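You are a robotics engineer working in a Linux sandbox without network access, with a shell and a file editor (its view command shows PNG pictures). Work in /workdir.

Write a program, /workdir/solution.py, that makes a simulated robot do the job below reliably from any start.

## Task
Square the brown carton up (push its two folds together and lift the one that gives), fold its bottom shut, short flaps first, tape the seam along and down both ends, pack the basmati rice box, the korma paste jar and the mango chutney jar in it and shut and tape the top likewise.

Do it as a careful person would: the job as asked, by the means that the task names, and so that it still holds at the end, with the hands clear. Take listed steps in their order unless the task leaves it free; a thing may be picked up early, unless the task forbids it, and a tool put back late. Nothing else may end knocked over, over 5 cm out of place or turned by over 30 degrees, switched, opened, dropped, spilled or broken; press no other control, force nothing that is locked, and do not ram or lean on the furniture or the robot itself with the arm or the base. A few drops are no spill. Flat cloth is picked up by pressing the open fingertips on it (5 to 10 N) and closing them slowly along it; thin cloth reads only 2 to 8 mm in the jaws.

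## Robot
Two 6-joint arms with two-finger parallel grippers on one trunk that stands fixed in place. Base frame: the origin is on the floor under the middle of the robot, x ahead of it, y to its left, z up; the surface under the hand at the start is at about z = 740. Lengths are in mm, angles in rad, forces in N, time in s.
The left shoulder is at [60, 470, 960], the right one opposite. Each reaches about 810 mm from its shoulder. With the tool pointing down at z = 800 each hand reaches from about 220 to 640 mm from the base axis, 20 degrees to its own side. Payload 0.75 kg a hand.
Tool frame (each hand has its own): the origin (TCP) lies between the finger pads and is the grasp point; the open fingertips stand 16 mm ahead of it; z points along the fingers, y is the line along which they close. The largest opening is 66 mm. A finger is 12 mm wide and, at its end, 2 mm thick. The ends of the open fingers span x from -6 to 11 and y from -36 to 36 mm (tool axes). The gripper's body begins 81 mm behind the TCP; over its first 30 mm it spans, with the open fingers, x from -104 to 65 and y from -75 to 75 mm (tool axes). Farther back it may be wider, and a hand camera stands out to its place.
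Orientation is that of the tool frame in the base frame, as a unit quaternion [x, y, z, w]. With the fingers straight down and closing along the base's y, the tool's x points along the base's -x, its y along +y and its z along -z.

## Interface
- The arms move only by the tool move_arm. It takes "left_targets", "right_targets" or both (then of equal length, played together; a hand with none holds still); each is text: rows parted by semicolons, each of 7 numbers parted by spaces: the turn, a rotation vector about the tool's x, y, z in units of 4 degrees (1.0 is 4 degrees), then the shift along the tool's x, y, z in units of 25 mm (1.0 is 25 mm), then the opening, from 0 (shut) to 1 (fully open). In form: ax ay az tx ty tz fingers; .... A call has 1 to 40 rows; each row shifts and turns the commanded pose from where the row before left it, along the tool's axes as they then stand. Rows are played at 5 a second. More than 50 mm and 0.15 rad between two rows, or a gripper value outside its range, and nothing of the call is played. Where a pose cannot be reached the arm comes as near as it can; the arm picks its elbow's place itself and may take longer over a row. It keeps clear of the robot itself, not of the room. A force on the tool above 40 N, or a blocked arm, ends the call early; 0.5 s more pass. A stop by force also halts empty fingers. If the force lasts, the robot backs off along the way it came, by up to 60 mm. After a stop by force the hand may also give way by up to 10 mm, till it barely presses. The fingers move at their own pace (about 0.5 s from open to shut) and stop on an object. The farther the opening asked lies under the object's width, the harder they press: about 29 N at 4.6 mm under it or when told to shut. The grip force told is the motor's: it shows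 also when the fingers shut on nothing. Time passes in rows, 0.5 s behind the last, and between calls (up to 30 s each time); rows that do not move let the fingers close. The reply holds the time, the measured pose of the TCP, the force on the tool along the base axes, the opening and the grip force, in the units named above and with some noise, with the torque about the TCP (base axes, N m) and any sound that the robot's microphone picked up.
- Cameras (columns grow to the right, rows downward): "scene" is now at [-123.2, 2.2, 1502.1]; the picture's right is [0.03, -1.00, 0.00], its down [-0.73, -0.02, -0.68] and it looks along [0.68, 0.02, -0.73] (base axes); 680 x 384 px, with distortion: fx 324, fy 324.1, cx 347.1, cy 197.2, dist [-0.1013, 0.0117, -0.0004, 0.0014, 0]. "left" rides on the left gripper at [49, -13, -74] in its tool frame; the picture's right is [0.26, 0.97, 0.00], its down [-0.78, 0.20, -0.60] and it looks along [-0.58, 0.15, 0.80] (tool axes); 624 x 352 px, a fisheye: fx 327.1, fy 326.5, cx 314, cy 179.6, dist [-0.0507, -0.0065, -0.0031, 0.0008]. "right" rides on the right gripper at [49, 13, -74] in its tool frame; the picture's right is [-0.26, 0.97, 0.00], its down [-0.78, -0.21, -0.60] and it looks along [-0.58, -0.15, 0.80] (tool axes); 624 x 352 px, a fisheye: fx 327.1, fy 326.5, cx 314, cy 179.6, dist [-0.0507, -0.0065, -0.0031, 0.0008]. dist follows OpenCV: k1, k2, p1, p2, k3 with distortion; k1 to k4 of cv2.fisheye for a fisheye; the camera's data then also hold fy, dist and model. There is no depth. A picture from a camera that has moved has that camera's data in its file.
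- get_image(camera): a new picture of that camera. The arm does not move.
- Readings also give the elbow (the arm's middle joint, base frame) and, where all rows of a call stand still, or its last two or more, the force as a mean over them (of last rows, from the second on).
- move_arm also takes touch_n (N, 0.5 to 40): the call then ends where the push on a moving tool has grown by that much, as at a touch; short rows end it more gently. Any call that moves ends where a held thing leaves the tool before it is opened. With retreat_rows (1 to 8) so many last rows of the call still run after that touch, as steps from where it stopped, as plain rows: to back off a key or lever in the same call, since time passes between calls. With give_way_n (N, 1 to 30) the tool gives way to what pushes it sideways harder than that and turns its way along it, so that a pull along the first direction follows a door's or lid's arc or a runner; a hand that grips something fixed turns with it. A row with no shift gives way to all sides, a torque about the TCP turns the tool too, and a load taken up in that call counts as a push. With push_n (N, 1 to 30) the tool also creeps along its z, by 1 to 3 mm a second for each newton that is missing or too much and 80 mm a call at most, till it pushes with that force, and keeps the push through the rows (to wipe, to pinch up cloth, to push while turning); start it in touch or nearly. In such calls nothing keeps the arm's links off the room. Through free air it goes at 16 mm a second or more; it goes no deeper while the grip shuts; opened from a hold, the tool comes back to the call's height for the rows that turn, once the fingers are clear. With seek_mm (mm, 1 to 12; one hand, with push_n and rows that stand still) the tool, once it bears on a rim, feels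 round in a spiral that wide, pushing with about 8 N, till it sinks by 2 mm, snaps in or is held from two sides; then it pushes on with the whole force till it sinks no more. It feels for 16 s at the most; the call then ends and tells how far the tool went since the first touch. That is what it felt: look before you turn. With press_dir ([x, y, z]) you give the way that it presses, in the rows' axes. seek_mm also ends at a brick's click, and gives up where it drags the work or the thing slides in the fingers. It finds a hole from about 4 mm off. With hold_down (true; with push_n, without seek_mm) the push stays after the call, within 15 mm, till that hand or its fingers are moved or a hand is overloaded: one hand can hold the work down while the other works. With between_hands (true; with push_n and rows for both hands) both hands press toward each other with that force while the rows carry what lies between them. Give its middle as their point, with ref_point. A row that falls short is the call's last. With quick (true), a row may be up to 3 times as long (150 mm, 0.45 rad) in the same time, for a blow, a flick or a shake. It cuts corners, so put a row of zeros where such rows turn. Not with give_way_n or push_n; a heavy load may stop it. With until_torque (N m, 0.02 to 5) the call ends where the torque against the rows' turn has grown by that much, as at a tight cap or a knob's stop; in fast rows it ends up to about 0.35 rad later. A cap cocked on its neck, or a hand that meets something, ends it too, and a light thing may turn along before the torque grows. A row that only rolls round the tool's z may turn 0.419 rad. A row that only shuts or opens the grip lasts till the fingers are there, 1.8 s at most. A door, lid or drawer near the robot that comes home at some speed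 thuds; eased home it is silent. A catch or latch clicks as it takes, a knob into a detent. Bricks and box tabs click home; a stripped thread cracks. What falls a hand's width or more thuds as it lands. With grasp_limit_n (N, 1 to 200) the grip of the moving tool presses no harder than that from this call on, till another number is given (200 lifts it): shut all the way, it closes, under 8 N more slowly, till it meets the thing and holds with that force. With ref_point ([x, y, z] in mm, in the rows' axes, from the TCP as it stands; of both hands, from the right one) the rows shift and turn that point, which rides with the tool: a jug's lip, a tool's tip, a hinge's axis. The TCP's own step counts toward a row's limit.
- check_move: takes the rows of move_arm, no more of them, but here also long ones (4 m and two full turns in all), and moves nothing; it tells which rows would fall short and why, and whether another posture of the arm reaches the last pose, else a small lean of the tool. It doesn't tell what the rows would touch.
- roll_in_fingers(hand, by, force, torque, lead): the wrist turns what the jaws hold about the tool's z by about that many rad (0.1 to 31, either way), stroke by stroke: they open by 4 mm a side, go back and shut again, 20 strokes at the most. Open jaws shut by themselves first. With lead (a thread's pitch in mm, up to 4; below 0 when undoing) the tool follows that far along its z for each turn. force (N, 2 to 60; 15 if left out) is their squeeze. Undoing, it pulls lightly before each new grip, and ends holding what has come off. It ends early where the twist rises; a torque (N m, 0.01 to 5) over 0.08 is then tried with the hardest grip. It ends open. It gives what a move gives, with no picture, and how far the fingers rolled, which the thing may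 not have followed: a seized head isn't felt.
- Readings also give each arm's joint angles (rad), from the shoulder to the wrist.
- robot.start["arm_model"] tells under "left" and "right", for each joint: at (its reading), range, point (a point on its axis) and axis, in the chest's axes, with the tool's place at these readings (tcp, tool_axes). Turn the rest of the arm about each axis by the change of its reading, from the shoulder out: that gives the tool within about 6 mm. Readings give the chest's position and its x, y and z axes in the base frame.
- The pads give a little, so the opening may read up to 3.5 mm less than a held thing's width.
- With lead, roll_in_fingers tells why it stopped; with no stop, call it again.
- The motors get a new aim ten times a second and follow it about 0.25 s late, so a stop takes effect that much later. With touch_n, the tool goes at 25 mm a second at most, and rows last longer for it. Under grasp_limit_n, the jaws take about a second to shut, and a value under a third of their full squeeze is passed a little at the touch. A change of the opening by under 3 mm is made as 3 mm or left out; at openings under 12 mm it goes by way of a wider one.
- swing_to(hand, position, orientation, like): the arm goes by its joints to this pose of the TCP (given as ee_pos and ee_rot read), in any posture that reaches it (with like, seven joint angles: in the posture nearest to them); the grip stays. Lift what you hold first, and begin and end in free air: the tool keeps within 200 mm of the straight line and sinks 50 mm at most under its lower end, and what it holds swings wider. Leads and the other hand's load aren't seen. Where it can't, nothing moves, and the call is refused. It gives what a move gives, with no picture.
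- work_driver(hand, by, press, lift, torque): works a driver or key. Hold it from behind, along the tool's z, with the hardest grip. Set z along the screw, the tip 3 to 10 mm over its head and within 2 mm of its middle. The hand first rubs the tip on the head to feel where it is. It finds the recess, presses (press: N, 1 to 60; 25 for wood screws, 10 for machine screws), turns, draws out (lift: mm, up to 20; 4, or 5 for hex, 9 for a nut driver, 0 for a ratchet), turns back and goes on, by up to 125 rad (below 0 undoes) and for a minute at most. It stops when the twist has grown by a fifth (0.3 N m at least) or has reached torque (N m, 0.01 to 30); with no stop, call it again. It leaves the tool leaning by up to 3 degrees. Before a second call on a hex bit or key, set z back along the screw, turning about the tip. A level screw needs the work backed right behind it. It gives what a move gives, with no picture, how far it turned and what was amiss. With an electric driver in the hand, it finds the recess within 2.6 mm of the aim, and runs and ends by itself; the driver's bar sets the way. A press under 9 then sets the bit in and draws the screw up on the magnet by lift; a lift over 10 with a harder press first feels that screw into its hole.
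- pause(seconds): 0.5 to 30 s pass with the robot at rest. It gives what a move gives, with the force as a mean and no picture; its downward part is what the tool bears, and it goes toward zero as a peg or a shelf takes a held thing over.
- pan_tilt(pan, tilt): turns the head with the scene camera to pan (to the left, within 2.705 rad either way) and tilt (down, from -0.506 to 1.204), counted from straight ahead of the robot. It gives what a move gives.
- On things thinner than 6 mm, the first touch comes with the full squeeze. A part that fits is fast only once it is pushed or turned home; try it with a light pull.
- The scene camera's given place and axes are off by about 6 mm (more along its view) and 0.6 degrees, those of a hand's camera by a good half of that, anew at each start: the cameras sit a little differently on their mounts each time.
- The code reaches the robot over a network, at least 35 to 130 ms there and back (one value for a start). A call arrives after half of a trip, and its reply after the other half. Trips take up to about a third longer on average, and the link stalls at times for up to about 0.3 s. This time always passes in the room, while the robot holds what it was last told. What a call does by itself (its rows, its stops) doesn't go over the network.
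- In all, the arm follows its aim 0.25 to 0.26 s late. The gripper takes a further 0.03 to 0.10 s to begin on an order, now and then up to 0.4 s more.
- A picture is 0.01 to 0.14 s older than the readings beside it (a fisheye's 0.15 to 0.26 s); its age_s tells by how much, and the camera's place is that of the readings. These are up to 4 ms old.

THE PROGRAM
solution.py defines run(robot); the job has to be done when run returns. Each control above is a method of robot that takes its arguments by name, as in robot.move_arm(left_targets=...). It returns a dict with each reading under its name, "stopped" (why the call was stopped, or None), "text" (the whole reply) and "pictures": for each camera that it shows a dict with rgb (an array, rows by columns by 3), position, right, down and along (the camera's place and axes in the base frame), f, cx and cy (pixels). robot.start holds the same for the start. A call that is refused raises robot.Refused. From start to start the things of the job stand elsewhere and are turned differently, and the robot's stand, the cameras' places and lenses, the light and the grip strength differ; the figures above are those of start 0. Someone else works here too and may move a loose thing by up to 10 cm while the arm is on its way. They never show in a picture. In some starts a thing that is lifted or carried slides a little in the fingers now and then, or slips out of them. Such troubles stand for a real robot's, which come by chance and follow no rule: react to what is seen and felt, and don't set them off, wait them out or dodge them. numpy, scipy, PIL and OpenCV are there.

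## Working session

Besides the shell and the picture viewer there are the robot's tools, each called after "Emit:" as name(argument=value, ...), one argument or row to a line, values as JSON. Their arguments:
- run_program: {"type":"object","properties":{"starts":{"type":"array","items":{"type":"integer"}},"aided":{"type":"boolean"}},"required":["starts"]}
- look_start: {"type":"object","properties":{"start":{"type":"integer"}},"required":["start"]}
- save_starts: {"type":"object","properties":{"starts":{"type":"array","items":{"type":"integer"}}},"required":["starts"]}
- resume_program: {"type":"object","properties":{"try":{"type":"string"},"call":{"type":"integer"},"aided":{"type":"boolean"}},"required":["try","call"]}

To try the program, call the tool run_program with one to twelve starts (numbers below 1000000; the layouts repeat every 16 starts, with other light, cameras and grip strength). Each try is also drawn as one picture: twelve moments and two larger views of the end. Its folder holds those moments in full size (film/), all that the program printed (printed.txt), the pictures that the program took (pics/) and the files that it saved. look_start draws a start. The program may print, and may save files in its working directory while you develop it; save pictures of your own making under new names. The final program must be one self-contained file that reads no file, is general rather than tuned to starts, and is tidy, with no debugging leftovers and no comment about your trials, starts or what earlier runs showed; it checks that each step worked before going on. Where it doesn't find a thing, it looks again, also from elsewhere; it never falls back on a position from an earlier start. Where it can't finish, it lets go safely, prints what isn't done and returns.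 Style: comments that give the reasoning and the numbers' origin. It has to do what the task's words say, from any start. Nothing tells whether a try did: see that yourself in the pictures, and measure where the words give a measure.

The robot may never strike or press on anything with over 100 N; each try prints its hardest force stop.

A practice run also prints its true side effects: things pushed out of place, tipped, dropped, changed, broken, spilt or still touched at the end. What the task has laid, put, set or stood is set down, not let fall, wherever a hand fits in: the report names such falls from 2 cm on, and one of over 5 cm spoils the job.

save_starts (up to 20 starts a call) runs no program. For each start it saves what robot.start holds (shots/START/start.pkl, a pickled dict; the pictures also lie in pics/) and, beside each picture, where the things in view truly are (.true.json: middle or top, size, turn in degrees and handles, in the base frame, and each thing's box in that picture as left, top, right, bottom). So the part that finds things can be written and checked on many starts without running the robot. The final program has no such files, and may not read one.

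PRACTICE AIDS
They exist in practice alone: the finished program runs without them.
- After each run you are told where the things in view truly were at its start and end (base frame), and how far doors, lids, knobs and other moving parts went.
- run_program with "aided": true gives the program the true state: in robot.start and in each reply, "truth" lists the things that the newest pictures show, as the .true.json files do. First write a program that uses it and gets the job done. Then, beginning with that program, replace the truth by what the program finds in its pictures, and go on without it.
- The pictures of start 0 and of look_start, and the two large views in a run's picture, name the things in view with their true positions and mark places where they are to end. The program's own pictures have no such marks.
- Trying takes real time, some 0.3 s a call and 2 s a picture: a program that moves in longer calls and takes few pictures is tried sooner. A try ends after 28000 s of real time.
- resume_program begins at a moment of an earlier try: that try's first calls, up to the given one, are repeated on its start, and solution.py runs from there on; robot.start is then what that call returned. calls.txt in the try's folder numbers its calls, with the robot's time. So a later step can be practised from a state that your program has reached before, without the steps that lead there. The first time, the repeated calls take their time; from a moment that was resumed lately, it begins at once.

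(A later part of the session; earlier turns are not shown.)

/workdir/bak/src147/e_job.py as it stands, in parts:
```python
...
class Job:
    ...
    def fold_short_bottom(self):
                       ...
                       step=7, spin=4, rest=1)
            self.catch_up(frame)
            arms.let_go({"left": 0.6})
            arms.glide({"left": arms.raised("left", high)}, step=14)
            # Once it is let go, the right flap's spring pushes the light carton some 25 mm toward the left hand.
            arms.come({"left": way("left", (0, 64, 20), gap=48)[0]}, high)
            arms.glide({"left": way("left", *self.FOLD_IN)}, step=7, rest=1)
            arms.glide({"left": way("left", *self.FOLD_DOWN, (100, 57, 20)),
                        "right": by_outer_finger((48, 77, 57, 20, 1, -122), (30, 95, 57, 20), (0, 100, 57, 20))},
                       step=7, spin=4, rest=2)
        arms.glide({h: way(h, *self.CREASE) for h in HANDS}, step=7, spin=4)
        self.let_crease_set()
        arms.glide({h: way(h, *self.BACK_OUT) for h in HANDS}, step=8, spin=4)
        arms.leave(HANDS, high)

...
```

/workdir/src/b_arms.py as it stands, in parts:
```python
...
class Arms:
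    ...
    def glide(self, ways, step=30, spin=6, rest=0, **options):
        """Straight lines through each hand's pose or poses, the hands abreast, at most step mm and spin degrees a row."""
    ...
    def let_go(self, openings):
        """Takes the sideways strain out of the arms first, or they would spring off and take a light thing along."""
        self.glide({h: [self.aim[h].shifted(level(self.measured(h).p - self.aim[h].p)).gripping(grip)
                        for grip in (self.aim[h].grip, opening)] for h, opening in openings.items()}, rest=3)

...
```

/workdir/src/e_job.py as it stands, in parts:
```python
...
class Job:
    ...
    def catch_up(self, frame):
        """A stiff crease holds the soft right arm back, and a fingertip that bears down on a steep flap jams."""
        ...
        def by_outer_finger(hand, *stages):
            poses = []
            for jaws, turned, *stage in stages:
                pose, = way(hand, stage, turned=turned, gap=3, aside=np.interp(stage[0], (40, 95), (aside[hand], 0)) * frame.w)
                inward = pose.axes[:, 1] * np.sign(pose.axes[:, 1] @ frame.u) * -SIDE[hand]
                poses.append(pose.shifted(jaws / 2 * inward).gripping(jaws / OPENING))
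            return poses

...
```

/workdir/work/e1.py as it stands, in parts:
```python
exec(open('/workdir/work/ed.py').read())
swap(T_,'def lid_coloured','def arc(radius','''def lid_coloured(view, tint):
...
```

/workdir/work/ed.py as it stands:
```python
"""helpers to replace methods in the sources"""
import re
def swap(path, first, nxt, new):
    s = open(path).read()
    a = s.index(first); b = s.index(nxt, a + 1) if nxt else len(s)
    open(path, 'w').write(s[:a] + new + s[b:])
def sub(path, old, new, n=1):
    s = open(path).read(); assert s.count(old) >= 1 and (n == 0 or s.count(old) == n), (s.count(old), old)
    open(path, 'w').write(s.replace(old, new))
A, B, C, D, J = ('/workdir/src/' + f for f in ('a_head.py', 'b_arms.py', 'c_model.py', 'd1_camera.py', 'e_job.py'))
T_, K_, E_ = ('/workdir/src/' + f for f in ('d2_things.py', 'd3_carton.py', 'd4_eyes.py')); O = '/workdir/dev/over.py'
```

```bash
cd /workdir && sed -n 360,704p src/e_job.py
```

```text
    # --- squaring up ---------------------------------------------------------------------------

    @staticmethod
    def at_folds(frame, shear=0, push=0, gap=0, up=0, jaws=13):
        """Fingertips at the lying carton's folds, pushing them together with so many N.

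        Each hand stands on the table with one corner of its fingertips, and is leaned so that the
        opposite corner is as high as the crease: 3.5 mm at the left fold, 8.7 mm at the right one.
        The right jaws are turned by 45 degrees, for a tip's edge would wedge itself into the crease.
        The left hand leans farther as the left wall rises toward it.
        """
        corner = (jaws / 2 + 8) * cos(45) * (frame.u * cos(25) + Z * sin(25))
        fold = {"left": frame.at(112 + gap, 0, TABLE + 1 + up),
                "right": frame.at(-110 - 152 * cos(shear) - gap, 0, TABLE + 152 * sin(shear) + up)
                + 2 * corner[2] * Z - corner}
        line = unit(fold["left"] - fold["right"])
        hold = {"left": (frame.u, np.interp(shear, (55, 85), (37, 47)), 90), "right": (-frame.u, 25, -45, jaws / OPENING)}
        share = {"left": -0.65, "right": 1}
        return lambda hand: fingers_at(
            hand, fold[hand] + overreach(hand, fold[hand], share[hand] * push * line), *hold[hand])

    def land_at_folds(self, frame, hands, **hold):
        """Feels for the table beside the folds; gives what to add to each hand's poses to be level with it."""
        arms = self.arms
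        hover, beside = (self.at_folds(frame, gap=15, up=up, **hold) for up in (30, 0))
        arms.come({h: hover(h) for h in hands}, TABLE + 160)
        arms.settle({h: hover(h).p for h in hands})
        self.confirm()
        arms.set_down({h: beside(h).p[2] + 2 for h in hands})
        return {h: Z * (arms.measured(h).p[2] - beside(h).p[2]) for h in hands}

    def through(self, offsets, *ways, **options):
        self.arms.glide({h: [way(h).shifted(offset) for way in ways] for h, offset in offsets.items()}, **options)

    def drag(self, frame, place, spots):
        """Slides the flat carton by fingertips pressed on it, at so many mm along it for each hand."""
        arms = self.arms

        def on_top(frame, up):
            tips = {h: frame.at(u, 0, TABLE + 11 + up) for h, u in spots.items()}
            return {h: fingers_at(h, tip, unit(level(SHOULDER[h] - tip)), 8, -90 * SIDE[h], grip=0.5)
                    for h, tip in tips.items()}

        hover = on_top(frame, 25)
        arms.come(hover, TABLE + 160)
        arms.settle({h: pose.p for h, pose in hover.items()})
        self.confirm()
        self.expect(frame=place)
        arms.set_down({h: pose.p[2] for h, pose in on_top(frame, 0).items()})
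        sunk = {h: Z * (arms.aim[h].p[2] - pose.p[2]) for h, pose in on_top(frame, 0).items()}
        # The arms trail their aim by some 12 mm under this drag, and the fingertips slip by a third of a turn.
        beyond = Frame(place.c + (place.c - frame.c) * 12 / max(12, norm(place.c - frame.c)),
                       place.psi + (place.psi - frame.psi) / 2)
        stages = [Frame(frame.c + (beyond.c - frame.c) * t, frame.psi + (beyond.psi - frame.psi) * t)
                  for t in np.linspace(0, 1, 5)] + [Frame(place.c, beyond.psi)]
        arms.glide({h: [on_top(stage, 0)[h].shifted(sunk[h]) for stage in stages] for h in spots},
                   step=5, spin=2, rest=1, push_n=3)
        arms.leave(list(spots), TABLE + 160)

    def fetch(self):
        """Brings the flat carton to where both hands work well; with one hand while the left cannot reach it."""
        frame = self.carton.frame
        if norm(level(frame.at(70, 0, 0) - SHOULDER["left"])) < 640:
            self.drag(frame, self.lying_at, {"left": 75, "right": -135})
        else:
            self.drag(frame, Frame(self.lying_at.at(12, -10, 0), frame.psi), {"right": -75})

    def span(self):
        left, right = (pose.p + TIP * pose.axes[:, 2] for pose in map(self.arms.measured, HANDS))
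        return norm(left - right)

    def close_in(self, frame, hold):
        """The left tip stays on the table, and the right one slides the carton up to it.

        A fingertip pushed along the table can dig in, so its aim never leads by more than 10 N, and rises if it sticks.
        """
        arms = self.arms
        offsets = self.land_at_folds(frame, HANDS, **hold)
        offsets["right"] += 4 * Z
        for _ in range(8):
            before = self.span()
            aim = arms.aim["right"]
            ahead = 22 + frame.u @ (arms.measured("right").p - aim.p)
            height = self.at_folds(frame, **hold)("right").p[2] + offsets["right"][2]
            arms.shift({"right": ahead * frame.u + (height - aim.p[2]) * Z}, step=7, rest=1)
            if before - self.span() < 4:
                if self.span() < 380 + hold["jaws"] / 2:
                    break
                offsets["right"] += 2 * Z
        for hand in HANDS:
            offsets[hand] += frame.u * (frame.u @ (arms.measured(hand).p - self.at_folds(frame, **hold)(hand).p))
        return offsets

    def open_up(self):
        """Flat, the walls are a toggle only 3 mm off its dead point, which gives only to a push right at the creases.

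        Each further try opens the right jaws differently, which moves their corner up or down the crease.
        """
        jaws, push = ((13, 19), (17.5, 23), (8.5, 23), (13, 26))[(self.tries["open_up"] - 1) % 4]
        frame, hold = self.carton.frame, dict(jaws=jaws)
        offsets = self.close_in(frame, hold)

        def stage(shear, push=0, **more):
            return self.at_folds(frame, shear, push, **hold, **more)

        self.through(offsets, stage(0, 14), step=7, rest=1)
        flat = self.span()
        self.through(offsets, stage(8, push), stage(12, push), step=6, rest=3)
        self.through(offsets, stage(20, 0.85 * push), stage(36, 14), step=6, rest=2)
        self.look_past_hands(frame=Frame(frame.at(offsets["left"] @ frame.u, 0, 0), frame.psi), shear=22)
        # Opened by 30 degrees, the folds are 12 mm nearer to each other.
        if self.carton.shear > 14 and 8 < flat - self.span() < 45:
            self.through(offsets, stage(48, 9), stage(62, 7), stage(76, 6), stage(90, 5), step=8, spin=3, rest=2)
            self.through(offsets, stage(75, 3), stage(58, 1), stage(42), step=12, spin=4)
            self.through(offsets, stage(40, gap=45, up=15), step=12, rest=1)
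        else:
            self.through(offsets, stage(15, 8), stage(0, 5), stage(0, gap=10, up=15), step=7)
        self.carton = self.carton._replace(shear=2)
        self.expect(shear=28)
        self.arms.leave(HANDS, TABLE + 200)

    def stand_up(self):
        """Takes the carton by the raised bottom flap and stands it on its top flaps.

        Jaws that shut at a slant would press it flat again, so they tilt it about its far edge as they shut.
        """
        arms, frame, shear = self.arms, self.carton.frame, self.carton.shear
        length, height = 2 * HALF_WALL + FLAP + 50, 6 + 150 * sin(shear)

        def flap(tilt, up=0):
            return frame.at(-150 * cos(shear), HALF_WALL + FLAP - length * cos(tilt) + 0.5 * height * sin(tilt),
                            TABLE + length * sin(tilt) + height * cos(tilt) + up)

        before = pinching(frame, flap(0, 32) - 32 * frame.w, 50).gripping(1)
        arms.swing({"right": before.shifted(110 * Z)})
        arms.glide({"right": before}, step=20)
        self.confirm()
        self.expect(stance=BOTTOM_UP, frame=STANDING_AT, shear=shear + 6)
        arms.glide({"right": pinching(frame, flap(0, 7), 44)}, step=10, spin=3, rest=1)
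        for tilt, pitch, opening in ((3, 42, 0.5), (10, 35, 0.3), (17, 28, 0.15), (22, 24, 0)):
            for _ in range(4):
                # The robot takes a flap that lies across the jaws for held, and for lost when it turns with them.
                with suppress(Slip):
                    arms.glide({"right": pinching(frame, flap(tilt, 14), pitch).gripping(opening)},
                               step=8, spin=3, rest=0 if opening else 3)
                    break
        if arms.width("right") < 1.5:
            raise Setback("the bottom flap is not in the jaws")
        stand = STANDING_AT.at(-75 * cos(shear), 75 * sin(shear), HINGE[BOTTOM_UP] + 62)
        arms.glide({"right": [pinching(frame, flap(22, 75), 45), pinching(frame, flap(22, 105) + 15 * frame.w, 65),
                              pinching(STANDING_AT, stand + 50 * Z, 90)]}, step=15, spin=4, rest=1)
        arms.set_down({"right": stand[2] + 12}, doubt=13)
        arms.let_go({"right": 0.45})
        arms.leave(["right"], TABLE + 300)

    def pinch_short_flaps(self):
        """Takes both upper short flaps; gives the hands' poses for any place and shear of the carton."""
        arms, carton = self.arms, self.carton
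        hinge = HINGE[BOTTOM_UP] - SHORT_DROP
        # The inner fingers go down the middle of the wedge between a short flap and its long neighbour.
        slope = np.tan(np.radians(min(carton.shear, 45)))
        aside = np.clip(46 / slope - HALF_SHORT, 0, 38)
        opening = np.clip((HALF_SHORT + aside) * slope, 32, 52 if carton.shear < 60 else OPENING) / OPENING

        def plain(frame, shear, s, angle=0):
            jaws = heading(frame.psi + shear)
            return Pose(frame.at(s * HALF_LONG, 0, hinge + 70 * cos(angle))
                        + s * (aside * np.cross(jaws, Z) - 70 * sin(angle) * jaws), tool_axes(-Z, jaws))

        # The way round that leaves the wrists free for the quarter turn of squaring up.
        spin = both(lambda h, s: plain(STANDING_AT, 42, s).axes.T @ either_way(h, plain(STANDING_AT, 42, s), 60).axes)

        def poses(frame, shear, up=0, flaps=(0, 0)):
            def pose(h, s):
                p, axes, _ = plain(frame, shear, s, flaps[HANDS.index(h)])
                return within_reach(h, Pose(p + up * Z, axes @ spin[h]), axes[:, 1])
            return both(pose)

        hover = poses(carton.frame, carton.shear, 45, carton.flaps)
        arms.come({h: pose.gripping(opening) for h, pose in hover.items()}, hinge + 115)
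        self.confirm()
        arms.glide(poses(carton.frame, carton.shear, 0, carton.flaps), step=10, rest=1)
        if max(carton.flaps[:2]) > 5:
            arms.glide(poses(carton.frame, carton.shear), step=8, rest=1)
        arms.grip({h: 0 for h in HANDS})
        if min(map(arms.width, HANDS)) < 1.5:
            raise Setback("a short flap is not in the jaws")
        self.carton = carton._replace(flaps=(0,) * 8)
        return poses

    def steer(self, poses):
        """Brings the pinched carton square to its place. The pads give in twist, so the eyes have the last word."""
        aim, across = WORK, WORK.psi + 90
        for _ in range(4):
            self.arms.glide(poses(aim, across - aim.psi), step=8, spin=3, rest=1)
            frame = self.look_past_hands(frame=WORK, shear=90)
            if frame.near(WORK, 7, 2) and abs(self.carton.shear - 90.5) < 2.5:
                break
            aim = Frame(aim.c + WORK.c - frame.c, aim.psi + WORK.psi - frame.psi)
            across += WORK.psi + 90.5 - frame.psi - self.carton.shear

    def square(self):
        """Card springs back, so the corners are bent as far past square as they go."""
        poses = self.pinch_short_flaps()
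        self.expect(frame=WORK, shear=85)
        halfway = Frame((STANDING_AT.c + WORK.c) / 2, WORK.psi / 2)
        ways = [poses(STANDING_AT, 90), poses(STANDING_AT, 146), poses(halfway, 146 - halfway.psi)]
        self.arms.glide({h: [way[h] for way in ways[:2]] for h in HANDS}, step=12, spin=4, rest=2)
        self.arms.glide(ways[2], step=12, spin=4)
        self.steer(poses)

    # --- flaps ---------------------------------------------------------------------------------

    # A fingertip's way round a short flap: the flap's angle, the radius, the hand's lean, the push in N.
    FOLD_IN = ((20, 64, 20, 3), (40, 62, 20, 4), (55, 60, 20, 3.5))
    FOLD_DOWN = ((75, 59, 20, 1), (95, 58, 20))
    CREASE = ((120, 55, 14), (145, 50, 6), (165, 46, 0, -1), (190, 46, 0, -2))
    BACK_OUT = ((150, 46, 4), (115, 50, 12), (65, 52, 15))

    def let_crease_set(self):
        """Let go at once, a short flap would spring up to 83 degrees and jam the long ones; held, it sets 7 more."""
        self.arms.call("pause", seconds=30)

    def catch_up(self, frame):
        """A stiff crease holds the soft right arm back, and a fingertip that bears down on a steep flap jams."""
        arms = self.arms
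        newton = overreach("right", arms.aim["right"].p, frame.u)
        goal = arms.aim["right"].p - self.FOLD_IN[-1][-1] * newton
        for _ in range(5):
            # This far behind its goal, the fingertip has the flap at 45 degrees.
            if frame.u @ (goal - arms.measured("right").p) < 14:
                return
            arms.shift({"right": 1.5 * newton}, rest=1)
        raise Setback("the right flap does not fold")

    def fold_short_bottom(self):
        """Let go, the squared carton springs back by some 10 degrees, and then its short flaps jam on the long ones.

        So the left hand presses it on the table, while the outer one of the right fingers pushes the right
        flap far enough in to keep it square. Then the left hand does the same, with the right one as its stop.
        """
        begun = max(self.carton.flaps[:2]) > 50
        if begun:
            self.slide_home(25, 8)
        else:
            self.square()
        arms, frame, high = self.arms, self.carton.frame, HINGE[BOTTOM_UP] + 120
        self.expect(shear=90, flaps=(86, 86, 0, 0, 0, 0, 0, 0))
        aside = {h: frame.local(arms.aim[h].p)[1] for h in HANDS}

        def way(hand, *stages, turned=45, **more):
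            return [on_short_flap(hand, frame, BOTTOM_UP, *stage, camera=90 * SIDE[hand] - turned, **more) for stage in stages]

        def by_outer_finger(hand, *stages):
            poses = []
            for jaws, turned, *stage in stages:
                pose, = way(hand, stage, turned=turned, gap=3, aside=np.interp(stage[0], (40, 95), (aside[hand], 0)) * frame.w)
                inward = pose.axes[:, 1] * np.sign(pose.axes[:, 1] @ frame.u) * -SIDE[hand]
                poses.append(pose.shifted(jaws / 2 * inward).gripping(jaws / OPENING))
            return poses

        if begun:
            arms.come({h: way(h, (0, 64, 20), gap=48)[0] for h in HANDS}, high)
            arms.glide({h: way(h, *self.FOLD_IN) for h in HANDS}, step=7)
            self.catch_up(frame)
            arms.glide({h: way(h, *self.FOLD_DOWN) for h in HANDS}, step=7, spin=4)
        else:
            arms.shift({"left": Z * (arms.measured("left").p[2] - 6 - arms.aim["left"].p[2])
                        + overreach("left", arms.aim["left"].p, -3 * frame.u),
                        "right": overreach("right", arms.aim["right"].p, 3 * frame.u)}, step=6, rest=1)
            # The jaws turn late, or the flap's edge would wedge itself against the inner finger.
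            stages = (14, 0, 8, 56, 2, 3), (32, 0, 20, 58, 8, 4.5), (50, 5, 40, 58, 15, 4.5), (50, 15, 55, 57, 20, 3.5)
            arms.glide({"right": by_outer_finger("right", *stages)}, step=7, spin=4, rest=1)
            self.catch_up(frame)
            arms.glide({"left": by_outer_finger("left", *stages)}, step=7, spin=4, rest=1)
            arms.glide({h: by_outer_finger(h, (48, 32, 77, 57, 20, 1), (30, 45, 95, 57, 20), (0, 45, 100, 57, 20))
                        for h in HANDS}, step=7, spin=4, rest=2)
        arms.glide({h: way(h, *self.CREASE) for h in HANDS}, step=7, spin=4)
        self.let_crease_set()
        arms.glide({h: way(h, *self.BACK_OUT) for h in HANDS}, step=8, spin=4)
        arms.leave(HANDS, high)

    def fold_long_bottom(self):
        """Both at once, so that the light carton stays; a flap that is folded already is pressed down first to hold it."""
        self.slide_home(25, 8)
        arms, frame = self.arms, self.carton.frame
        begun = [hand for hand, angle in zip(("right", "left"), self.carton.flaps[2:4]) if angle >= 25]
        arms.come(both(lambda h, s: on_long_flap(h, frame, BOTTOM_UP, 0, gap=30)), HINGE[BOTTOM_UP] + 115)
        self.confirm()
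        self.expect(flaps=(90, 90, 48, 48, 0, 0, 0, 0))
        for hands, last in ((begun, 112), ([hand for hand in HANDS if hand not in begun], 100)):
            if hands:
                arms.glide({h: [on_long_flap(h, frame, BOTTOM_UP, a) for a in (0, 20, 40, 60, 75, 90, last)] for h in hands},
                           step=7, rest=5)
        arms.glide(both(lambda h, s: on_long_flap(h, frame, BOTTOM_UP, 50, up=30)), step=10)
        arms.leave(HANDS, HINGE[BOTTOM_UP] + 105)

    def splay(self):
        """Bends the top flaps outward, short ones first, so that the gripper can reach down between them."""
        self.slide_home()
        arms = self.arms
        for pair, half, drop, most, lean, camera, flaps in (
                ("u", HALF_LONG, SHORT_DROP, 78, 14, -135, (-35, -35, *self.carton.flaps[6:])),
                ("w", HALF_SHORT, 0, 90, 18, 135, (-35, -35, -40, -40))):
            frame = self.look() if pair == "w" else self.carton.frame

            def way(*stages):
                return both(lambda h, s: [on_flap(h, frame, s * getattr(frame, pair), half, HINGE[UPRIGHT] - drop,
                                                  -angle, 54, lean, camera, gap=-gap) for angle, gap in stages])

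            arms.come({h: poses[0] for h, poses in way((0, 30)).items()}, HINGE[UPRIGHT] + 120)
            self.expect(flaps=(90, 90, 90, 90, *flaps))
            arms.glide(way(*[(angle, 5) for angle in np.linspace(15, most, 5)]), step=7, rest=3)
            arms.glide(way((most - 25, 12), (40, 12), (15, 12)), step=10)
            arms.leave(HANDS, HINGE[UPRIGHT] + 120)

    def fold_top(self):
        arms, frame = self.arms, self.carton.frame
        high = HINGE[UPRIGHT] + 120

        def short(hand, *stages, **more):
            aside = 22 * frame.w if hand == "left" else 0
            return [on_short_flap(hand, frame, UPRIGHT, *stage, aside=aside, **more) for stage in stages]

        arms.come({h: short(h, (-60, 83, 20), gap=0)[0] for h in HANDS}, high)
        self.confirm()
        self.expect(flaps=(90, 90, 90, 90, 90, 90, 50, 50))
        arms.glide({h: short(h, (-25, 64, 20), (-5, 64, 20), *self.FOLD_IN) for h in HANDS}, step=7, spin=4)
        self.catch_up(frame)
        arms.glide({h: short(h, *self.FOLD_DOWN) for h in HANDS}, step=7, spin=4)
        arms.glide({"left": short("left", *[(112, 52, 12)] * 4), "right": short("right", *self.CREASE)},
                   step=7, spin=4)
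        self.let_crease_set()
        arms.glide({"right": short("right", *self.BACK_OUT)}, step=8, spin=4)
        for hand in ("right", "left"):
            arms.leave([hand], high)
            arms.come({hand: on_long_flap(hand, frame, UPRIGHT, -62, 86, gap=0)}, high)
            arms.glide({hand: [on_long_flap(hand, frame, UPRIGHT, a) for a in (-22, -5, 20, 45, 70, 90, 102)]},
                       step=7, rest=3)
        arms.glide(both(lambda h, s: on_long_flap(h, frame, UPRIGHT, 50, up=30)), step=10)
        arms.leave(HANDS, high)

    # --- tape ----------------------------------------------------------------------------------
```

```bash
cd /workdir && cat sl; ./st 149; cat work/sf.py
```

```text
#!/bin/bash
# sl start step [laststep] [run]: log of these steps
n=${4:-$(ls /workdir/runs | sort | tail -1 | cut -c1-3)}
awk -v a=$2 -v b=${3:-$2} '/^== [0-9]/{f=($2>=a&&$2<=b)} f' /workdir/runs/${n}_start$1/log.txt | grep -v '^  File\|^Trace\|^ *$\|^    [a-z]' | sed 's/\[ \+/[/g; s/  \+/ /g; s/ lw=90//; s/ t0//; s/ w0.0//g' | cut -c1-${W:-165}
## 149_start43 1:calibrate 2:room 3:room 4:fetch 5:open_up 6:stand_up 7:short 8:long 9:short 10:long enough 
!! [160] row 13 (left hand):  40 N :: fold_short_bottom:1803
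!! [180] row 14 (left hand): the arm was blocked :: fold_long_bottom:1818
## 149_start56 1:calibrate 2:room 3:room 4:room 5:fetch 6:fetch 7:fetch 8:open_up 9:stand_up 10:short 11:long enough 
## 149_start64 1:calibrate 2:room 3:room 4:room 5:fetch 6:fetch 7:open_up 8:stand_up 9:short 10:long 11:short 12:long enough 
!! [187] row 13 (right hand): the arm was blocked :: fold_short_bottom:1803
!! [206] row 13 (left hand): the arm was blocked :: fold_long_bottom:1818
## 149_start73 1:calibrate 2:room 3:room 4:fetch 5:room 6:fetch 7:fetch 8:open_up 9:stand_up 10:short 11:long 12:short 13:long enough 
!! [204] row 9 (right hand):  40 N :: fold_short_bottom:1803
!! [214] row 14 (left hand): the arm was blocked (hand on something outside) :: fold_long_bottom:1818
## 149_start76 1:calibrate 2:room 3:room 4:fetch 5:open_up 6:stand_up 7:short 8:long enough 
## 149_start77 1:calibrate 2:room 3:fetch 4:open_up 5:stand_up 6:short 7:short 8:short 9:long enough 
!! [140] row 12 (right hand): the arm was blocked (hand on the other arm) :: fold_short_bottom:1803
!! [147] an arm fell short of its way :: play:290 < swing:333 < come:378 < pinch_short_flaps:1705 < square:1729 < fold_short_bottom:1771
import re,sys,glob
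for d in sorted(sum((glob.glob(f'/workdir/runs/{r}_*') for r in sys.argv[1:]),[])):
    t=open(d+'/log.txt').read(); m=re.search(r'== \d+ fold_short_bottom.*?(?=\n== )',t,re.S)
    if not m: continue
    L=m.group(0).split('carton_by_hands')[-1].split('\n')[1:]
    out=[]
    for l in L[:9]:
        if '|' not in l or 'carton' in l: continue
        g=lambda k,df:(re.search(k+r'=(-?\d+)',l) or [0,df])[1]
        c=re.search(r'\((\d+),(-?\d+)\)',l); u=round((int(c[1])-358)*-.848+(int(c[2])+50)*.53) if c else '?'
        out.append(f"{u}:{g('lbf',0)}/{g('rbf',0)}/{g('lw',90)}")
    print(d.split('/')[-1].replace('_start','s'),' '.join(out[1:7]),'FAIL'*('!!' in m.group(0)))
```

```bash
cd /workdir && W=200 ./sl 43 7 7 149 | tail -14; echo; W=200 ./sl 77 6 6 149 | tail -12; echo; grep -n "^== " runs/148_start77/log.txt | head -12
```

```text
 [157] r [411 -70 966] e[17 -14 -5] F[0 -6 2] w51.0 | (354,-50) 60 t2 ftf=2 lbf=7 lw=91 rbf=55
 [158] l [313 -34 963] e[-7 -5 -8] F[3 -12 9] w50.3 | (374,-62) 58 lbf=45 lw=87 rbf=65
 [159] l [314 -31 951] e[7 -12 30] F[8 -18 28] w45.6 | r [392 -66 911] e[-16 14 -10] F[8 16 4] | (367,-68) 43 btf=9 ftf=-3 lbf=66 lw=87 rbf=88
 >>[160] stopped in row 13 (left hand): the force on the tool passed its limit at 40 N (the readings are from after the stop); the commanded pose is now the measured one
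 [160] l [307 7 898] e[49 0 16] F[-2 6 0] | r [398 -57 886] e[-60 57 4] F[7 10 3] | (367,-54) 39 lbf=148 lw=87 rbf=102
fold_short_bottom: stopped in row 13 (left hand): the force on the tool passed its limit at 40 N (the readings are from after the stop); the commanded pose is now the measured one
!! [160] stopped in row 13 (left hand): the force on the tool passed its limit at 40 N (the readings are from after the stop); the commanded pose is now the measured one :: play:290 < glide:304 < fold
 [162] l [307 8 1029] e[0 0 -11] F[-1 2 -5] | (364,-51) 37 lbf=100 lw=87 rbf=102
 [163] r [399 -59 1027] e[1 -2 -13] F[1 2 -5] | (374,-62) 35 lbf=88 lw=87 rbf=58
 [164] l [301 470 1057] e[-6 462 17] F[7 -1 3] | 
 [165] r [301 -469 1056] e[-98 -413 16] F[7 2 4] | 
-- @165
 carton score 906.50
 [166] carton 8.9s: bottom up [371.1 -63.9] psi 33.9 sh 90 flaps [84 60 0 0 0 0 0 0] | err [-0.1 -3.4] -1.2 true sh 87 [88 58 -1 -1 0 -1 -1 1] tilt 0

fold_short_bottom: stopped in row 12 (right hand): the arm was blocked (hand on the other arm); the commanded pose is now the measured one
!! [140] stopped in row 12 (right hand): the arm was blocked (hand on the other arm); the commanded pose is now the measured one :: play:290 < glide:304 < fold_short_bottom:1803
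 [142] l [319 -11 948] e[0 -1 2] F[3 -5 7] w45.8 | (343,-41) 29 btf=6 lbf=76 lw=87 rbf=51
 >>[143] left hand out of reach, approached as far as the arm can: row 4 (row 4: the arm would meet the other arm; short by 9.0 mm and 0.0 rad)
 [143] l [318 -7 973] e[0 3 -67] F[-1 -1 -5] w46.1 | (347,-46) 29 btf=6 lbf=48 lw=87 rbf=51
 >>[144] right hand out of reach, approached as far as the arm can: row 10 (row 10: the arm would meet the other arm; short by 14.0 mm and 0.017 rad)
 [144] r [378 -49 978] e[-1 -3 -62] F[7 9 -16] | (348,-48) 29 btf=6 lbf=41 lw=86 rbf=41
 >>[145] stopped (right hand): the force on the tool passed its limit at 50 N (the readings are from after the stop); the commanded pose is now the measured one
 [145] r [377 -57 972] e[-1 -8 -6] F[-7 -5 -4] | 
-- @145
 carton score 555.33
 [146] carton 9.3s: bottom up [364.5 -62.9] psi 26.4 sh 83 flaps [36 32 0 0 0 0 0 0] | err [-2.2 1.7] 1.0 true sh 84 [38 41 -1 -2 1 0 -1 6] tilt 0

4:== 1 calibrate @3 t=4 real 4
23:== 2 make_room @39 t=81 real 138
53:== 3 fetch @61 t=112 real 167
75:== 4 open_up @76 t=137 real 186
100:== 5 stand_up @100 t=177 real 221
122:== 6 fold_short_bottom @118 t=208 real 249
150:== 7 fold_short_bottom @141 t=263 real 318
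175:== 8 fold_short_bottom @161 t=311 real 350
189:== 9 fold_short_bottom @171 t=330 real 363
203:== 10 fold_short_bottom @181 t=350 real 376
229:== 11 fold_short_bottom @202 t=392 real 405
262:== 12 fold_short_bottom @230 t=456 real 478
```

```bash
cd /workdir && W=190 ./sl 77 6 6 148 | tail -16; W=190 ./sl 77 7 8 148 | head -40
```

```text
 [131] l [250 5 956] e[-5 0 -10] F[2 -3 4] w40.0 | (326,-43) 59 ftf=2 lbf=2 lw=87 rbf=41
 [132] l [250 3 1018] e[-5 -1 -19] F[-4 9 -5] w39.7 | (313,-37) 61 lw=86 rbf=30
 [133] l [179 142 1026] e[0 -1 -11] F[2 -9 2] | (313,-37) 61 lw=86 rbf=30
 [134] l [214 39 986] e[-3 0 -6] F[0 -1 5] | (313,-37) 61 lw=86 rbf=30
 [135] l [282 -13 956] e[-20 -3 -11] F[-10 14 4] | (336,-59) 61 bbf=-3 fbf=-8 lbf=59 lw=83 rbf=44
 >>[136] stopped in row 12 (right hand): the arm was blocked (hand on something outside); the commanded pose is now the measured one
 [136] l [291 -23 944] e[-13 -4 20] F[-2 5 1] | r [411 -81 959] e[10 3 38] F[-4 -4 4] w35.7 | (340,-68) 59 bbf=-5 btf=-5 fbf=-11 ftf=6 lbf=73 lw=85 rbf=60
fold_short_bottom: stopped in row 12 (right hand): the arm was blocked (hand on something outside); the commanded pose is now the measured one
!! [136] stopped in row 12 (right hand): the arm was blocked (hand on something outside); the commanded pose is now the measured one :: play:290 < glide:304 < fold_short_bottom:1806
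 [138] l [288 -25 1027] e[-3 -1 -13] F[0 -3 -5] | (347,-75) 60 bbf=-2 fbf=-6 lbf=37 lw=86 rbf=64
 [139] r [413 -82 1025] e[2 -1 -15] F[-1 2 -4] | (330,-65) 62 fbf=-6 lbf=37 lw=86 rbf=34
 [140] l [302 470 1057] e[10 493 17] F[7 -1 2] | 
 [141] r [301 -468 1057] e[-110 -387 17] F[7 1 4] | 
-- @141
 carton score 592.32
 [142] carton 7.6s: bottom up [333.2 -68. ] psi 61.6 sh 90 flaps [76 36 0 0 0 0 0 0] | err [-4.8 -1.2] -0.5 true sh 86 [37 34 -6 -2 0 0 2 -1] tilt 0
== 7 fold_short_bottom @141 t=263 real 318
 [143] l [173 108 1014] e[0 3 -3] F[0 2 2] | r [370 -213 1011] e[-3 -3 -6] F[-8 -5 -2] | (330,-65) 62 fbf=-6 lbf=37 lw=86 rbf=34
 [144] l [207 0 905] e[1 0 -3] F[0 -1 4] | r [457 -142 904] e[0 -2 -4] F[1 0 4] | (330,-65) 62 fbf=-6 lbf=37 lw=86 rbf=34
 [145] carton_by_hands 0.3s: bottom up [333.2 -68. ] psi 61.8 sh 90 flaps [76 36 0 0 0 0 0 0] | err [-4.8 -1. ] -0.0 true sh 86 [37 34 -6 -2 0 0 2 -1] tilt 0
 [146] l [222 -20 899] e[-19 -2 -9] F[-8 12 3] | r [437 -139 890] e[14 -18 -18] F[19 4 -4] | (333,-63) 70 bbf=-5 fbf=-6 ftf=3 lbf=37 lw=78 rbf=34
 [147] l [253 5 892] e[-18 -4 -16] F[-4 -9 0] | r [461 -126 901] e[14 -21 -7] F[-6 -9 -1] | (362,-46) 68 t3 bbf=-6 fbf=-7 lbf=37 lw=78 rbf=34
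 [148] l [236 33 893] e[1 1 -15] F[3 -10 -4] | r [478 -128 900] e[-5 0 -9] F[-13 -6 -1] | (364,-33) 68 bbf=-4 fbf=-6 lbf=37 lw=79 rbf=34
 [149] l [195 133 1009] e[1 -1 -8] F[2 -8 1] | r [396 -197 1004] e[-1 0 -13] F[11 4 0] | (364,-33) 68 bbf=-4 fbf=-6 lbf=37 lw=79 rbf=34
 [150] l [299 470 1053] e[105 336 36] F[1 -1 -5] | 
 [151] r [302 -469 1056] e[-95 -271 39] F[7 1 2] | 
 carton score 433.97
 [152] carton 0.7s: bottom up [380.1 -38.9] psi 68.6 sh 90 flaps [76 36 0 0 0 0 0 0] | err [-17.6 0.3] 0.7 true sh 79 [37 34 -6 -4 0 0 1 1] tilt 0 EYE-OFF
 [153] l [204 120 1011] e[0 4 -6] F[0 5 -1] | r [424 -169 1010] e[-4 -3 -7] F[-9 -5 -1] | (364,-33) 68 bbf=-4 fbf=-6 lbf=37 lw=79 rbf=34
 [154] l [245 15 904] e[-1 1 -4] F[1 -2 3] | r [511 -98 900] e[-2 -3 -8] F[-15 -8 0] | (364,-33) 68 bbf=-4 fbf=-6 lbf=37 lw=79 rbf=34
 [155] r [513 -94 908] e[-1 -2 -9] F[-15 -9 -1] | (364,-33) 68 bbf=-4 fbf=-6 lbf=37 lw=79 rbf=34
 [156] carton_by_hands 0.4s: bottom up [351.2 -41.4] psi 75.5 sh 90 flaps [76 36 0 0 0 0 0 0] | err [8.1 -12.7] 7.8 true sh 79 [37 34 -6 -4 0 0 1 1] tilt 0 EYE-OFF
fold_short_bottom: the carton has been moved
!! [156] the carton has been moved :: confirm:1246 < take_by_the_ends:2096 < slide_home:2113 < fold_short_bottom:1769
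 [158] l [245 13 1021] e[-1 -1 -19] F[1 -2 -5] | (364,-33) 68 bbf=-4 fbf=-6 lbf=37 lw=79 rbf=34
 [159] r [515 -92 1012] e[1 0 -28] F[7 3 -4] | (364,-33) 68 bbf=-4 fbf=-6 lbf=37 lw=79 rbf=34
 [160] l [302 470 1056] e[57 456 16] F[7 -1 1] | 
 [161] r [302 -468 1056] e[-212 -376 16] F[7 0 2] | 
-- @161
 carton score 430.49
 [162] carton 1.2s: bottom up [380.7 -38.9] psi 68.4 sh 90 flaps [76 44 0 0 0 0 0 0] | err [-18.2 0.5] 0.5 true sh 79 [37 34 -6 -4 0 0 1 1] tilt 0 EYE-OFF
== 8 fold_short_bottom @161 t=311 real 350
 [163] l [205 119 1012] e[1 3 -5] F[-1 3 2] | r [427 -168 1009] e[-1 -2 -8] F[-9 -5 -2] | (364,-33) 68 bbf=-4 fbf=-6 lbf=37 lw=79 rbf=34
 [164] l [246 16 905] e[0 1 -3] F[0 -1 4] | r [512 -99 900] e[0 -3 -8] F[-14 -8 0] | (364,-33) 68 bbf=-4 fbf=-6 lbf=37 lw=79 rbf=34
 [165] r [512 -95 906] e[-2 -3 -10] F[-14 -9 -1] | (364,-33) 68 bbf=-4 fbf=-6 lbf=37 lw=79 rbf=34
 [166] carton_by_hands 0.3s: bottom up [364.3 -43.9] psi 75.8 sh 90 flaps [76 44 0 0 0 0 0 0] | err [-5. -10.] 8.1 true sh 79 [37 34 -6 -4 0 0 1 1] tilt 0 EYE-OFF
fold_short_bottom: the carton has been moved
!! [166] the carton has been moved :: confirm:1246 < take_by_the_ends:2096 < slide_home:2113 < fold_short_bottom:1769
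 [168] l [246 15 1020] e[0 0 -20] F[1 -3 -4] | (364,-33) 68 bbf=-4 fbf=-6 lbf=37 lw=79 rbf=34
 [169] r [512 -92 1012] e[-1 1 -28] F[5 2 -4] | (364,-33) 68 bbf=-4 fbf=-6 lbf=37 lw=79 rbf=34
 [170] l [302 470 1056] e[56 455 16] F[8 0 4] | 
 [171] r [302 -468 1056] e[-211 -376 16] F[7 0 2] | 
-- @171
 carton score 554.88
 [172] carton 1.4s: bottom up [380.7 -38.9] psi 68.6 sh 90 flaps [76 44 0 0 0 0 0 0] | err [-18.2 0.5] 0.7 true sh 79 [37 34 -6 -4 0 0 1 1] tilt 0 EYE-OFF
```

```bash
cd /workdir && sed -n 60,286p src/b_arms.py
```

```text
    twist = np.arctan2(np.cross(hinge, y) @ z, hinge @ y)
    return vec(bearing(ahead), shoulder, elbow, *np.degrees([roll, pitch, twist]))


def pose_for(hand, joints):
    waist, shoulder, elbow, roll, pitch, twist = joints
    ahead, side = heading(waist), heading(waist + 90)
    upper = ahead * sin(shoulder + CRANK) + Z * cos(shoulder + CRANK)
    fore = ahead * sin(shoulder + elbow) + Z * cos(shoulder + elbow)
    up = np.cross(fore, side)
    z = fore * cos(pitch) + (side * sin(roll) - up * cos(roll)) * sin(pitch)
    hinge = side * cos(roll) + up * sin(roll)
    y = hinge * cos(twist) + np.cross(z, hinge) * sin(twist)
    return Pose(SHOULDER[hand] + UPPER_ARM * upper + FOREARM * fore + WRIST_TO_TCP * z, tool_axes(z, y))


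def bent(hand, pose, angles):
    """The pose that the arm takes when each of its joints turns by a further angle."""
    return pose_for(hand, joints_for(hand, pose, np.inf) + angles).gripping(pose.grip)


def within_reach(hand, pose, axis=None, limit=STRETCH, pivot=np.zeros(3)):
    """The pose, leaned (about the given axis, else toward the shoulder) till the arm reaches it."""
    if axis is None:
        axis = np.cross(pose.axes[:, 2], SHOULDER[hand] - pose.p)
    for degrees in range(60):
        leaned = min((pose.turned(axis, sign * degrees, pivot) for sign in (1, -1)),
                     key=lambda option: stretch(hand, option))
        if stretch(hand, leaned) <= limit and joints_for(hand, leaned)[1] <= 66:
            return leaned
    raise Setback(f"the {hand} hand cannot reach {pose.p.round()}")


def either_way(hand, pose, twist):
    """The jaws grip alike after half a turn: the way round that leaves the last joint nearer to twist."""
    def miss(option):
        return abs(joints_for(hand, within_reach(hand, option))[5] - twist)
    return min((pose, pose._replace(axes=pose.axes @ turn(Z, 180))), key=miss)


def fingers_at(hand, tip, outward, lean, camera, grip=0):
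    """Fingertips at a point, the wrist leaned outward, the hand's camera turned from there by so many degrees."""
    x = turn(Z, camera) @ outward
    axes = turn(np.cross(Z, outward), lean) @ tool_axes(-Z, np.cross(-Z, x))
    return within_reach(hand, Pose(tip - TIP * axes[:, 2], axes, grip))


def overreach(hand, point, force):
    """How far beyond a point the soft arm must aim to push on it with a force (N).

    The waist gives about 0.75 degrees per N m and shoulder and elbow a third of that; along the
    arm only the wrist gives.
    """
    out = level(point - SHOULDER[hand])
    lever = out @ out / 1000
    ahead = unit(out)
    side = np.cross(Z, ahead)
    return (side * (force @ side) * (0.013 * lever + 0.3) + ahead * (force @ ahead) * 0.3
            + Z * force[2] * (0.0045 * lever + 0.2))


class Arms:
    """Moves the arms by absolute poses. The robot takes steps from its last aim, so that is kept here.

    Each joint truly stands some degrees from its reading. All poses outside this class are true ones.
    """

    def __init__(self, robot):
        self.robot, self.reply = robot, robot.start
        self.offsets = {h: np.zeros(6) for h in HANDS}
        self.aim = {h: self.measured(h).gripping(min(1, self.width(h) / OPENING)) for h in HANDS}

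    def call(self, control, **arguments):
        try:
            reply = getattr(self.robot, control)(**arguments)
        except self.robot.Refused as refusal:
            raise Setback(f"{control} was refused: {refusal}") from None
        if "left_ee_pos" in reply:
            self.reply = reply
        return reply

    def reading(self, hand):
        return Pose(vec(*self.reply[hand + "_ee_pos"]), Rotation.from_quat(self.reply[hand + "_ee_rot"]).as_matrix())

    def measured(self, hand):
        return bent(hand, self.reading(hand), self.offsets[hand])

    def as_read(self, hand, pose):
        return bent(hand, pose, -self.offsets[hand])

    def width(self, hand):
        return self.reply[hand + "_width"]

    def holds(self, hand):
        return self.aim[hand].grip == 0 and self.width(hand) > 1.5

    def force(self, hand):
        return vec(*self.reply[hand + "_contact_force"])

    def heard(self, sound):
        return sound in (self.reply.get("heard") or "")

    def play(self, paths, **options):
        """Plays a pose a row for each hand. A call that ends early is a setback."""
        for hand, path in paths.items():
            joints = [joints_for(hand, pose) for pose in path]
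            if any(q is None or (q < JOINT_LOW).any() or (q > JOINT_HIGH).any() for q in joints):
                raise Setback(f"the {hand} arm cannot follow its way to {path[-1].p.round()}")
        for first in range(0, max(map(len, paths.values())), 40):
            rows = {}
            for hand, path in paths.items():
                lines = []
                for pose in path[first:first + 40]:
                    pose = pose.gripping(self.aim[hand].grip if pose.grip is None else pose.grip)
                    start, end = self.as_read(hand, self.aim[hand]), self.as_read(hand, pose)
                    spin = np.degrees(Rotation.from_matrix(start.axes.T @ end.axes).as_rotvec()) / 4
                    shift = start.axes.T @ (end.p - start.p) / 25
                    lines.append(" ".join(f"{n:.4f}" for n in (*spin, *shift, pose.grip)))
                    self.aim[hand] = pose
                rows[hand + "_targets"] = ";".join(lines)
            reply = self.call("move_arm", **rows, **options)
            if reply["stopped"] or "out of reach" in reply["text"] or "clear of" in reply["text"]:
                for hand in paths:
                    self.aim[hand] = self.measured(hand).gripping(self.aim[hand].grip)
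                why = reply["stopped"] or "an arm fell short of its way"
                raise Slip(why) if "left the tool" in why else Setback(why)

    def glide(self, ways, step=30, spin=6, rest=0, **options):
        """Straight lines through each hand's pose or poses, the hands abreast, at most step mm and spin degrees a row."""
        ways = {h: [way] if isinstance(way, Pose) else way for h, way in ways.items()}
        paths = {h: [self.aim[h]] for h in ways}
        for goals in zip(*ways.values()):
            legs = [(paths[h][-1], goal) for h, goal in zip(ways, goals)]
            count = int(np.ceil(max(max(norm(b.p - a.p) / step, angle_between(a.axes, b.axes) / spin, 1)
                                    for a, b in legs)))
            for hand, (a, b) in zip(ways, legs):
                swing = Rotation.from_matrix(a.axes.T @ b.axes).as_rotvec()
                paths[hand] += [Pose(a.p + (b.p - a.p) * t, a.axes @ Rotation.from_rotvec(swing * t).as_matrix(), b.grip)
                                for t in np.arange(1, count + 1) / count]
        self.play({h: path[1:] + path[-1:] * rest for h, path in paths.items()}, **options)

    def shift(self, steps, **options):
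        self.glide({h: self.aim[h].shifted(step) for h, step in steps.items()}, **options)

    def raised(self, hand, height):
        """The hand's aim, straight up to at least this height, leaned if the arm needs that."""
        return within_reach(hand, self.aim[hand].shifted(Z * max(0, height - self.aim[hand].p[2])))

    def grip(self, openings):
        """Four still rows let the fingers get there."""
        self.glide({h: self.aim[h].gripping(opening) for h, opening in openings.items()}, rest=3)

    def let_go(self, openings):
        """Takes the sideways strain out of the arms first, or they would spring off and take a light thing along."""
        self.glide({h: [self.aim[h].shifted(level(self.measured(h).p - self.aim[h].p)).gripping(grip)
                        for grip in (self.aim[h].grip, opening)] for h, opening in openings.items()}, rest=3)

    def swing(self, goals, step=42, spin=7.5):
        """Through free air by the joints, which takes a long turn of the tool the way round that the wrist allows."""
        ends = {h: (joints_for(h, self.aim[h]), joints_for(h, goal)) for h, goal in goals.items()}
        if any(q is None for pair in ends.values() for q in pair):
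            raise Setback("a pose is out of reach")
        count = 1
        while True:
            paths = {h: [pose_for(h, a + (b - a) * t).gripping(goals[h].grip) for t in np.linspace(0, 1, count + 1)]
                     for h, (a, b) in ends.items()}
            if all(norm(b.p - a.p) < step and angle_between(a.axes, b.axes) < spin
                   for path in paths.values() for a, b in zip(path, path[1:])):
                return self.play({h: path[1:] for h, path in paths.items()})
            count += 1 + count // 6

    def put_at(self, hand, pose):
        """The robot's own joint move. Its aim is absolute, so it also mends ours after stops and pushes."""
        goal, sign = self.as_read(hand, pose), -SIDE[hand]
        waist, shoulder, elbow, roll, pitch, twist = np.radians(joints_for(hand, goal, np.inf))
        self.call("swing_to", hand=hand, position=goal.p.tolist(),
                  orientation=Rotation.from_matrix(goal.axes).as_quat().tolist(),
                  like=[float(q) for q in (sign * waist, shoulder, 0, elbow, sign * roll, pitch, sign * twist)])
        self.aim[hand] = pose.gripping(self.aim[hand].grip)

    def settle(self, points, weights=(1, 1, 0), within=5):
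        """Weight and friction leave the tool off its aim: move the aim by the miss. Friction swallows less than 5 mm."""
        for _ in range(2):
            misses = {h: (point - self.measured(h).p) * weights for h, point in points.items()}
            misses = {h: miss for h, miss in misses.items() if norm(miss) > within}
            if not misses:
                return
            self.shift(misses, step=8, rest=1)

    def set_down(self, heights, doubt=4):
        """Lowers hands, which should come to bear within doubt mm of those heights, till they stop following their aim."""
        self.shift({h: Z * min(0, z + 9 - self.measured(h).p[2]) for h, z in heights.items()}, step=8, rest=1)
        sinking = list(heights)
        free = {h: self.force(h)[2] for h in heights}
        for _ in range(11):
            before = {h: self.measured(h).p[2] for h in sinking}
            self.shift({h: -4 * Z for h in sinking}, rest=1)
            borne = {h: self.force(h)[2] - max(free[h], 4) for h in sinking}
            # Well above the table, a hand that stands still is more likely held by its joints' friction.
            sinking = [h for h in sinking if (borne[h] < 14 if before[h] > heights[h] + doubt
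                                              else borne[h] < 5 and before[h] - self.measured(h).p[2] > 1.5)]
            if not sinking:
                return
        raise Setback(f"the {sinking[0]} hand does not come down where the table should be")

    @staticmethod
    def aside(hand, pose, height):
        """A pose over the work and nearer to the hand's shoulder, where the tool can turn clear of the other hand."""
        p = pose.p + 110 * unit(level(SHOULDER[hand] - pose.p))
        return within_reach(hand, pose._replace(p=vec(p[0], p[1], max(p[2], height))))

    def come(self, goals, height):
        """From home to poses over the work, whose highest part the fingertips clear at the given height."""
        self.swing({h: self.aside(h, goal, height) for h, goal in goals.items()})
        self.glide({h: [within_reach(h, goal.shifted(Z * max(0, height - goal.p[2]))), goal]
                    for h, goal in goals.items()}, step=25, rest=1)

    def leave(self, hands, height):
        """Straight up to the given height, aside and home."""
        ways = {}
        for hand in hands:
            over = self.raised(hand, height)
            ways[hand] = [over, self.aside(hand, over, height)]
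        self.glide(ways, step=20)
        for hand in hands:
            self.put_at(hand, HOME[hand])
```

```bash
cd /workdir && python3 - <<'EOF'
exec(open('/workdir/work/ed.py').read())
old=open('bak/src147/e_job.py').read()
a=old.index('    def fold_short_bottom'); b=old.index('    def fold_long_bottom')
swap(J,'    def fold_short_bottom','    def fold_long_bottom',old[a:b])
sub(J,'''            self.catch_up(frame)
            arms.let_go({"left": 0.6})''','''            self.catch_up(frame)
            arms.glide({"right": by_outer_finger((48, 72, 57, 20, 2, -118))}, step=7, spin=4, rest=1)
            arms.let_go({"left": 0.6})''')
sub(J,'(48, 77, 57, 20, 1, -122)','(44, 82, 57, 20, 1, -125)')
EOF
sed -n '/def fold_short_bottom/,/def fold_long_bottom/p' src/e_job.py | tail -32; W=170 ./sl 76 $(grep -m1 -o '^== [0-9]* fold_short' runs/148_start76/log.txt | cut -d' ' -f2) "" 148 | head -18; ./bld stop=fold_long_bottom patience=1
```

```text
                poses.append(pose.shifted(jaws / 2 * inward).gripping(jaws / OPENING))
            return poses

        if begun:
            arms.come({h: way(h, (0, 64, 20), gap=48)[0] for h in HANDS}, high)
            arms.glide({h: way(h, *self.FOLD_IN) for h in HANDS}, step=7)
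            self.catch_up(frame)
            arms.glide({h: way(h, *self.FOLD_DOWN) for h in HANDS}, step=7, spin=4)
        else:
            arms.shift({"left": Z * (arms.measured("left").p[2] - 6 - arms.aim["left"].p[2])
                        + overreach("left", arms.aim["left"].p, -3 * frame.u),
                        "right": overreach("right", arms.aim["right"].p, 3 * frame.u)}, step=6, rest=1)
            # The jaws turn late, or the flap's edge would wedge itself against the inner finger.
            arms.glide({"right": by_outer_finger((14, 8, 56, 2, 3, -90), (32, 20, 58, 8, 4.5, -90),
                                                 (50, 40, 58, 15, 4.5, -95), (50, 55, 57, 20, 3.5, -105))},
                       step=7, spin=4, rest=1)
            self.catch_up(frame)
            arms.glide({"right": by_outer_finger((48, 72, 57, 20, 2, -118))}, step=7, spin=4, rest=1)
            arms.let_go({"left": 0.6})
            arms.glide({"left": arms.raised("left", high)}, step=14)
            # Once it is let go, the right flap's spring pushes the light carton some 25 mm toward the left hand.
            arms.come({"left": way("left", (0, 64, 20), gap=48)[0]}, high)
            arms.glide({"left": way("left", *self.FOLD_IN)}, step=7, rest=1)
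            arms.glide({"left": way("left", *self.FOLD_DOWN, (100, 57, 20)),
                        "right": by_outer_finger((44, 82, 57, 20, 1, -125), (30, 95, 57, 20), (0, 100, 57, 20))},
                       step=7, spin=4, rest=2)
        arms.glide({h: way(h, *self.CREASE) for h in HANDS}, step=7, spin=4)
        self.let_crease_set()
        arms.glide({h: way(h, *self.BACK_OUT) for h in HANDS}, step=8, spin=4)
        arms.leave(HANDS, high)

    def fold_long_bottom(self):
== 7 fold_short_bottom @133 t=241 real 284
 [135] l [285 148 1022] e[-2 3 -6] F[-6 7 -3] w52.1 | r [273 -249 1024] e[-3 -3 -4] F[-6 -5 -3] w51.6 | (348,-57) 1 lw=39
 [136] l [349 54 1020] e[-1 0 -8] F[-11 14 -6] w52.1 | r [350 -169 1021] e[-2 -3 -7] F[-8 -8 -5] w51.6 | (348,-57) 1 lw=39
 [137] carton_by_hands 0.8s: bottom up [350.8 -55.9] psi 0.9 sh 39 flaps [0 0 0 0 0 0 0 0] | err [1.1 2.5] 0.1 true sh 39 [0 0 0 0 0 0 1 0] tilt 0
 [138] l [349 54 971] e[0 0 -12] F[8 -11 4] w52.1 | r [352 -166 981] e[0 -1 -2] F[3 0 4] w51.6 | (348,-57) 1 lw=39
 [139] l [350 54 969] e[1 0 -14] F[8 -11 2] w2.5 | r [352 -166 981] e[0 0 -2] F[-1 -1 3] w2.5 | (346,-57) 2 lw=38
 [140] l [346 57 968] e[-6 -3 -15] F[6 -10 4] w3.1 | r [357 -165 980] e[5 -5 -3] F[4 2 6] w3.1 | (348,-59) 3 ftf=-2 lbf=2 lw=135
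 [141] l [301 46 970] e[-1 0 -13] F[8 -13 4] w2.5 | r [405 -150 980] e[-4 -4 -3] F[-11 -10 3] w2.6 | (345,-59) 28 t3 btf=16 ltf=-5 lw=118
 [142] l [265 11 976] e[0 3 -7] F[-5 13 -4] w2.5 | r [450 -112 981] e[-1 -3 -2] F[-14 -12 3] w2.5 | (349,-62) 57 t5 btf=16 lw=91
 [143] carton_by_hands 0.6s: bottom up [364.8 -52.8] psi 59.8 sh 84 flaps [0 0 0 0 0 0 0 0] | err [-8.2 16.2] 3.1 true sh 91 [-1 1 0 0 -2 0 -2 16] tilt 5 EYE-OFF
 [144] l [262 13 970] e[3 -1 -13] F[9 -17 6] w2.6 | r [447 -111 981] e[4 -3 -2] F[12 11 12] w2.6 | (348,-61) 56 t4 btf=17 lw=93
 [145] carton_by_hands 0.5s: bottom up [356.8 -57.1] psi 57.6 sh 90 flaps [0 0 0 0 0 0 0 0] | err [-4.9 8. ] 1.2 true sh 93 [0 0 0 0 -2 0 -2 17] tilt 4
 [146] l [260 18 970] e[-1 -3 -13] F[8 -18 4] w2.6 | r [445 -105 980] e[1 -4 -3] F[-6 -7 5] w2.5 | (347,-55) 57 t4 btf=17 lw=94
 [147] carton_by_hands 0.6s: bottom up [353.6 -47.5] psi 60.5 sh 86 flaps [0 0 0 0 0 0 0 0] | err [-1.5 9.9] 3.6 true sh 94 [0 0 0 0 -1 0 -2 17] tilt 4
 [148] l [267 22 970] e[-1 1 -13] F[-1 2 -4] w2.6 | r [447 -107 980] e[1 0 -3] F[5 3 8] w2.5 | (351,-53) 55 t4 btf=16 lw=98
 [149] carton_by_hands 0.5s: bottom up [357.4 -49.4] psi 55.1 sh 96 flaps [0 0 0 0 0 0 0 0] | err [-2.6 6.7] 0.5 true sh 98 [0 0 0 0 -1 0 -2 16] tilt 4
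 [150] l [266 19 967] e[-6 -4 3] F[1 -7 17] w2.6 | r [446 -109 979] e[8 -10 -4] F[-9 -14 -1] w2.6 | (352,-54) 55 t2 btf=18 lw=99
 [151] r [410 -76 970] e[18 -16 -1] F[6 -3 7] w50.8 | (350,-52) 56 t2 btf=18 fbf=-4 lbf=3 lw=97 rbf=44
```

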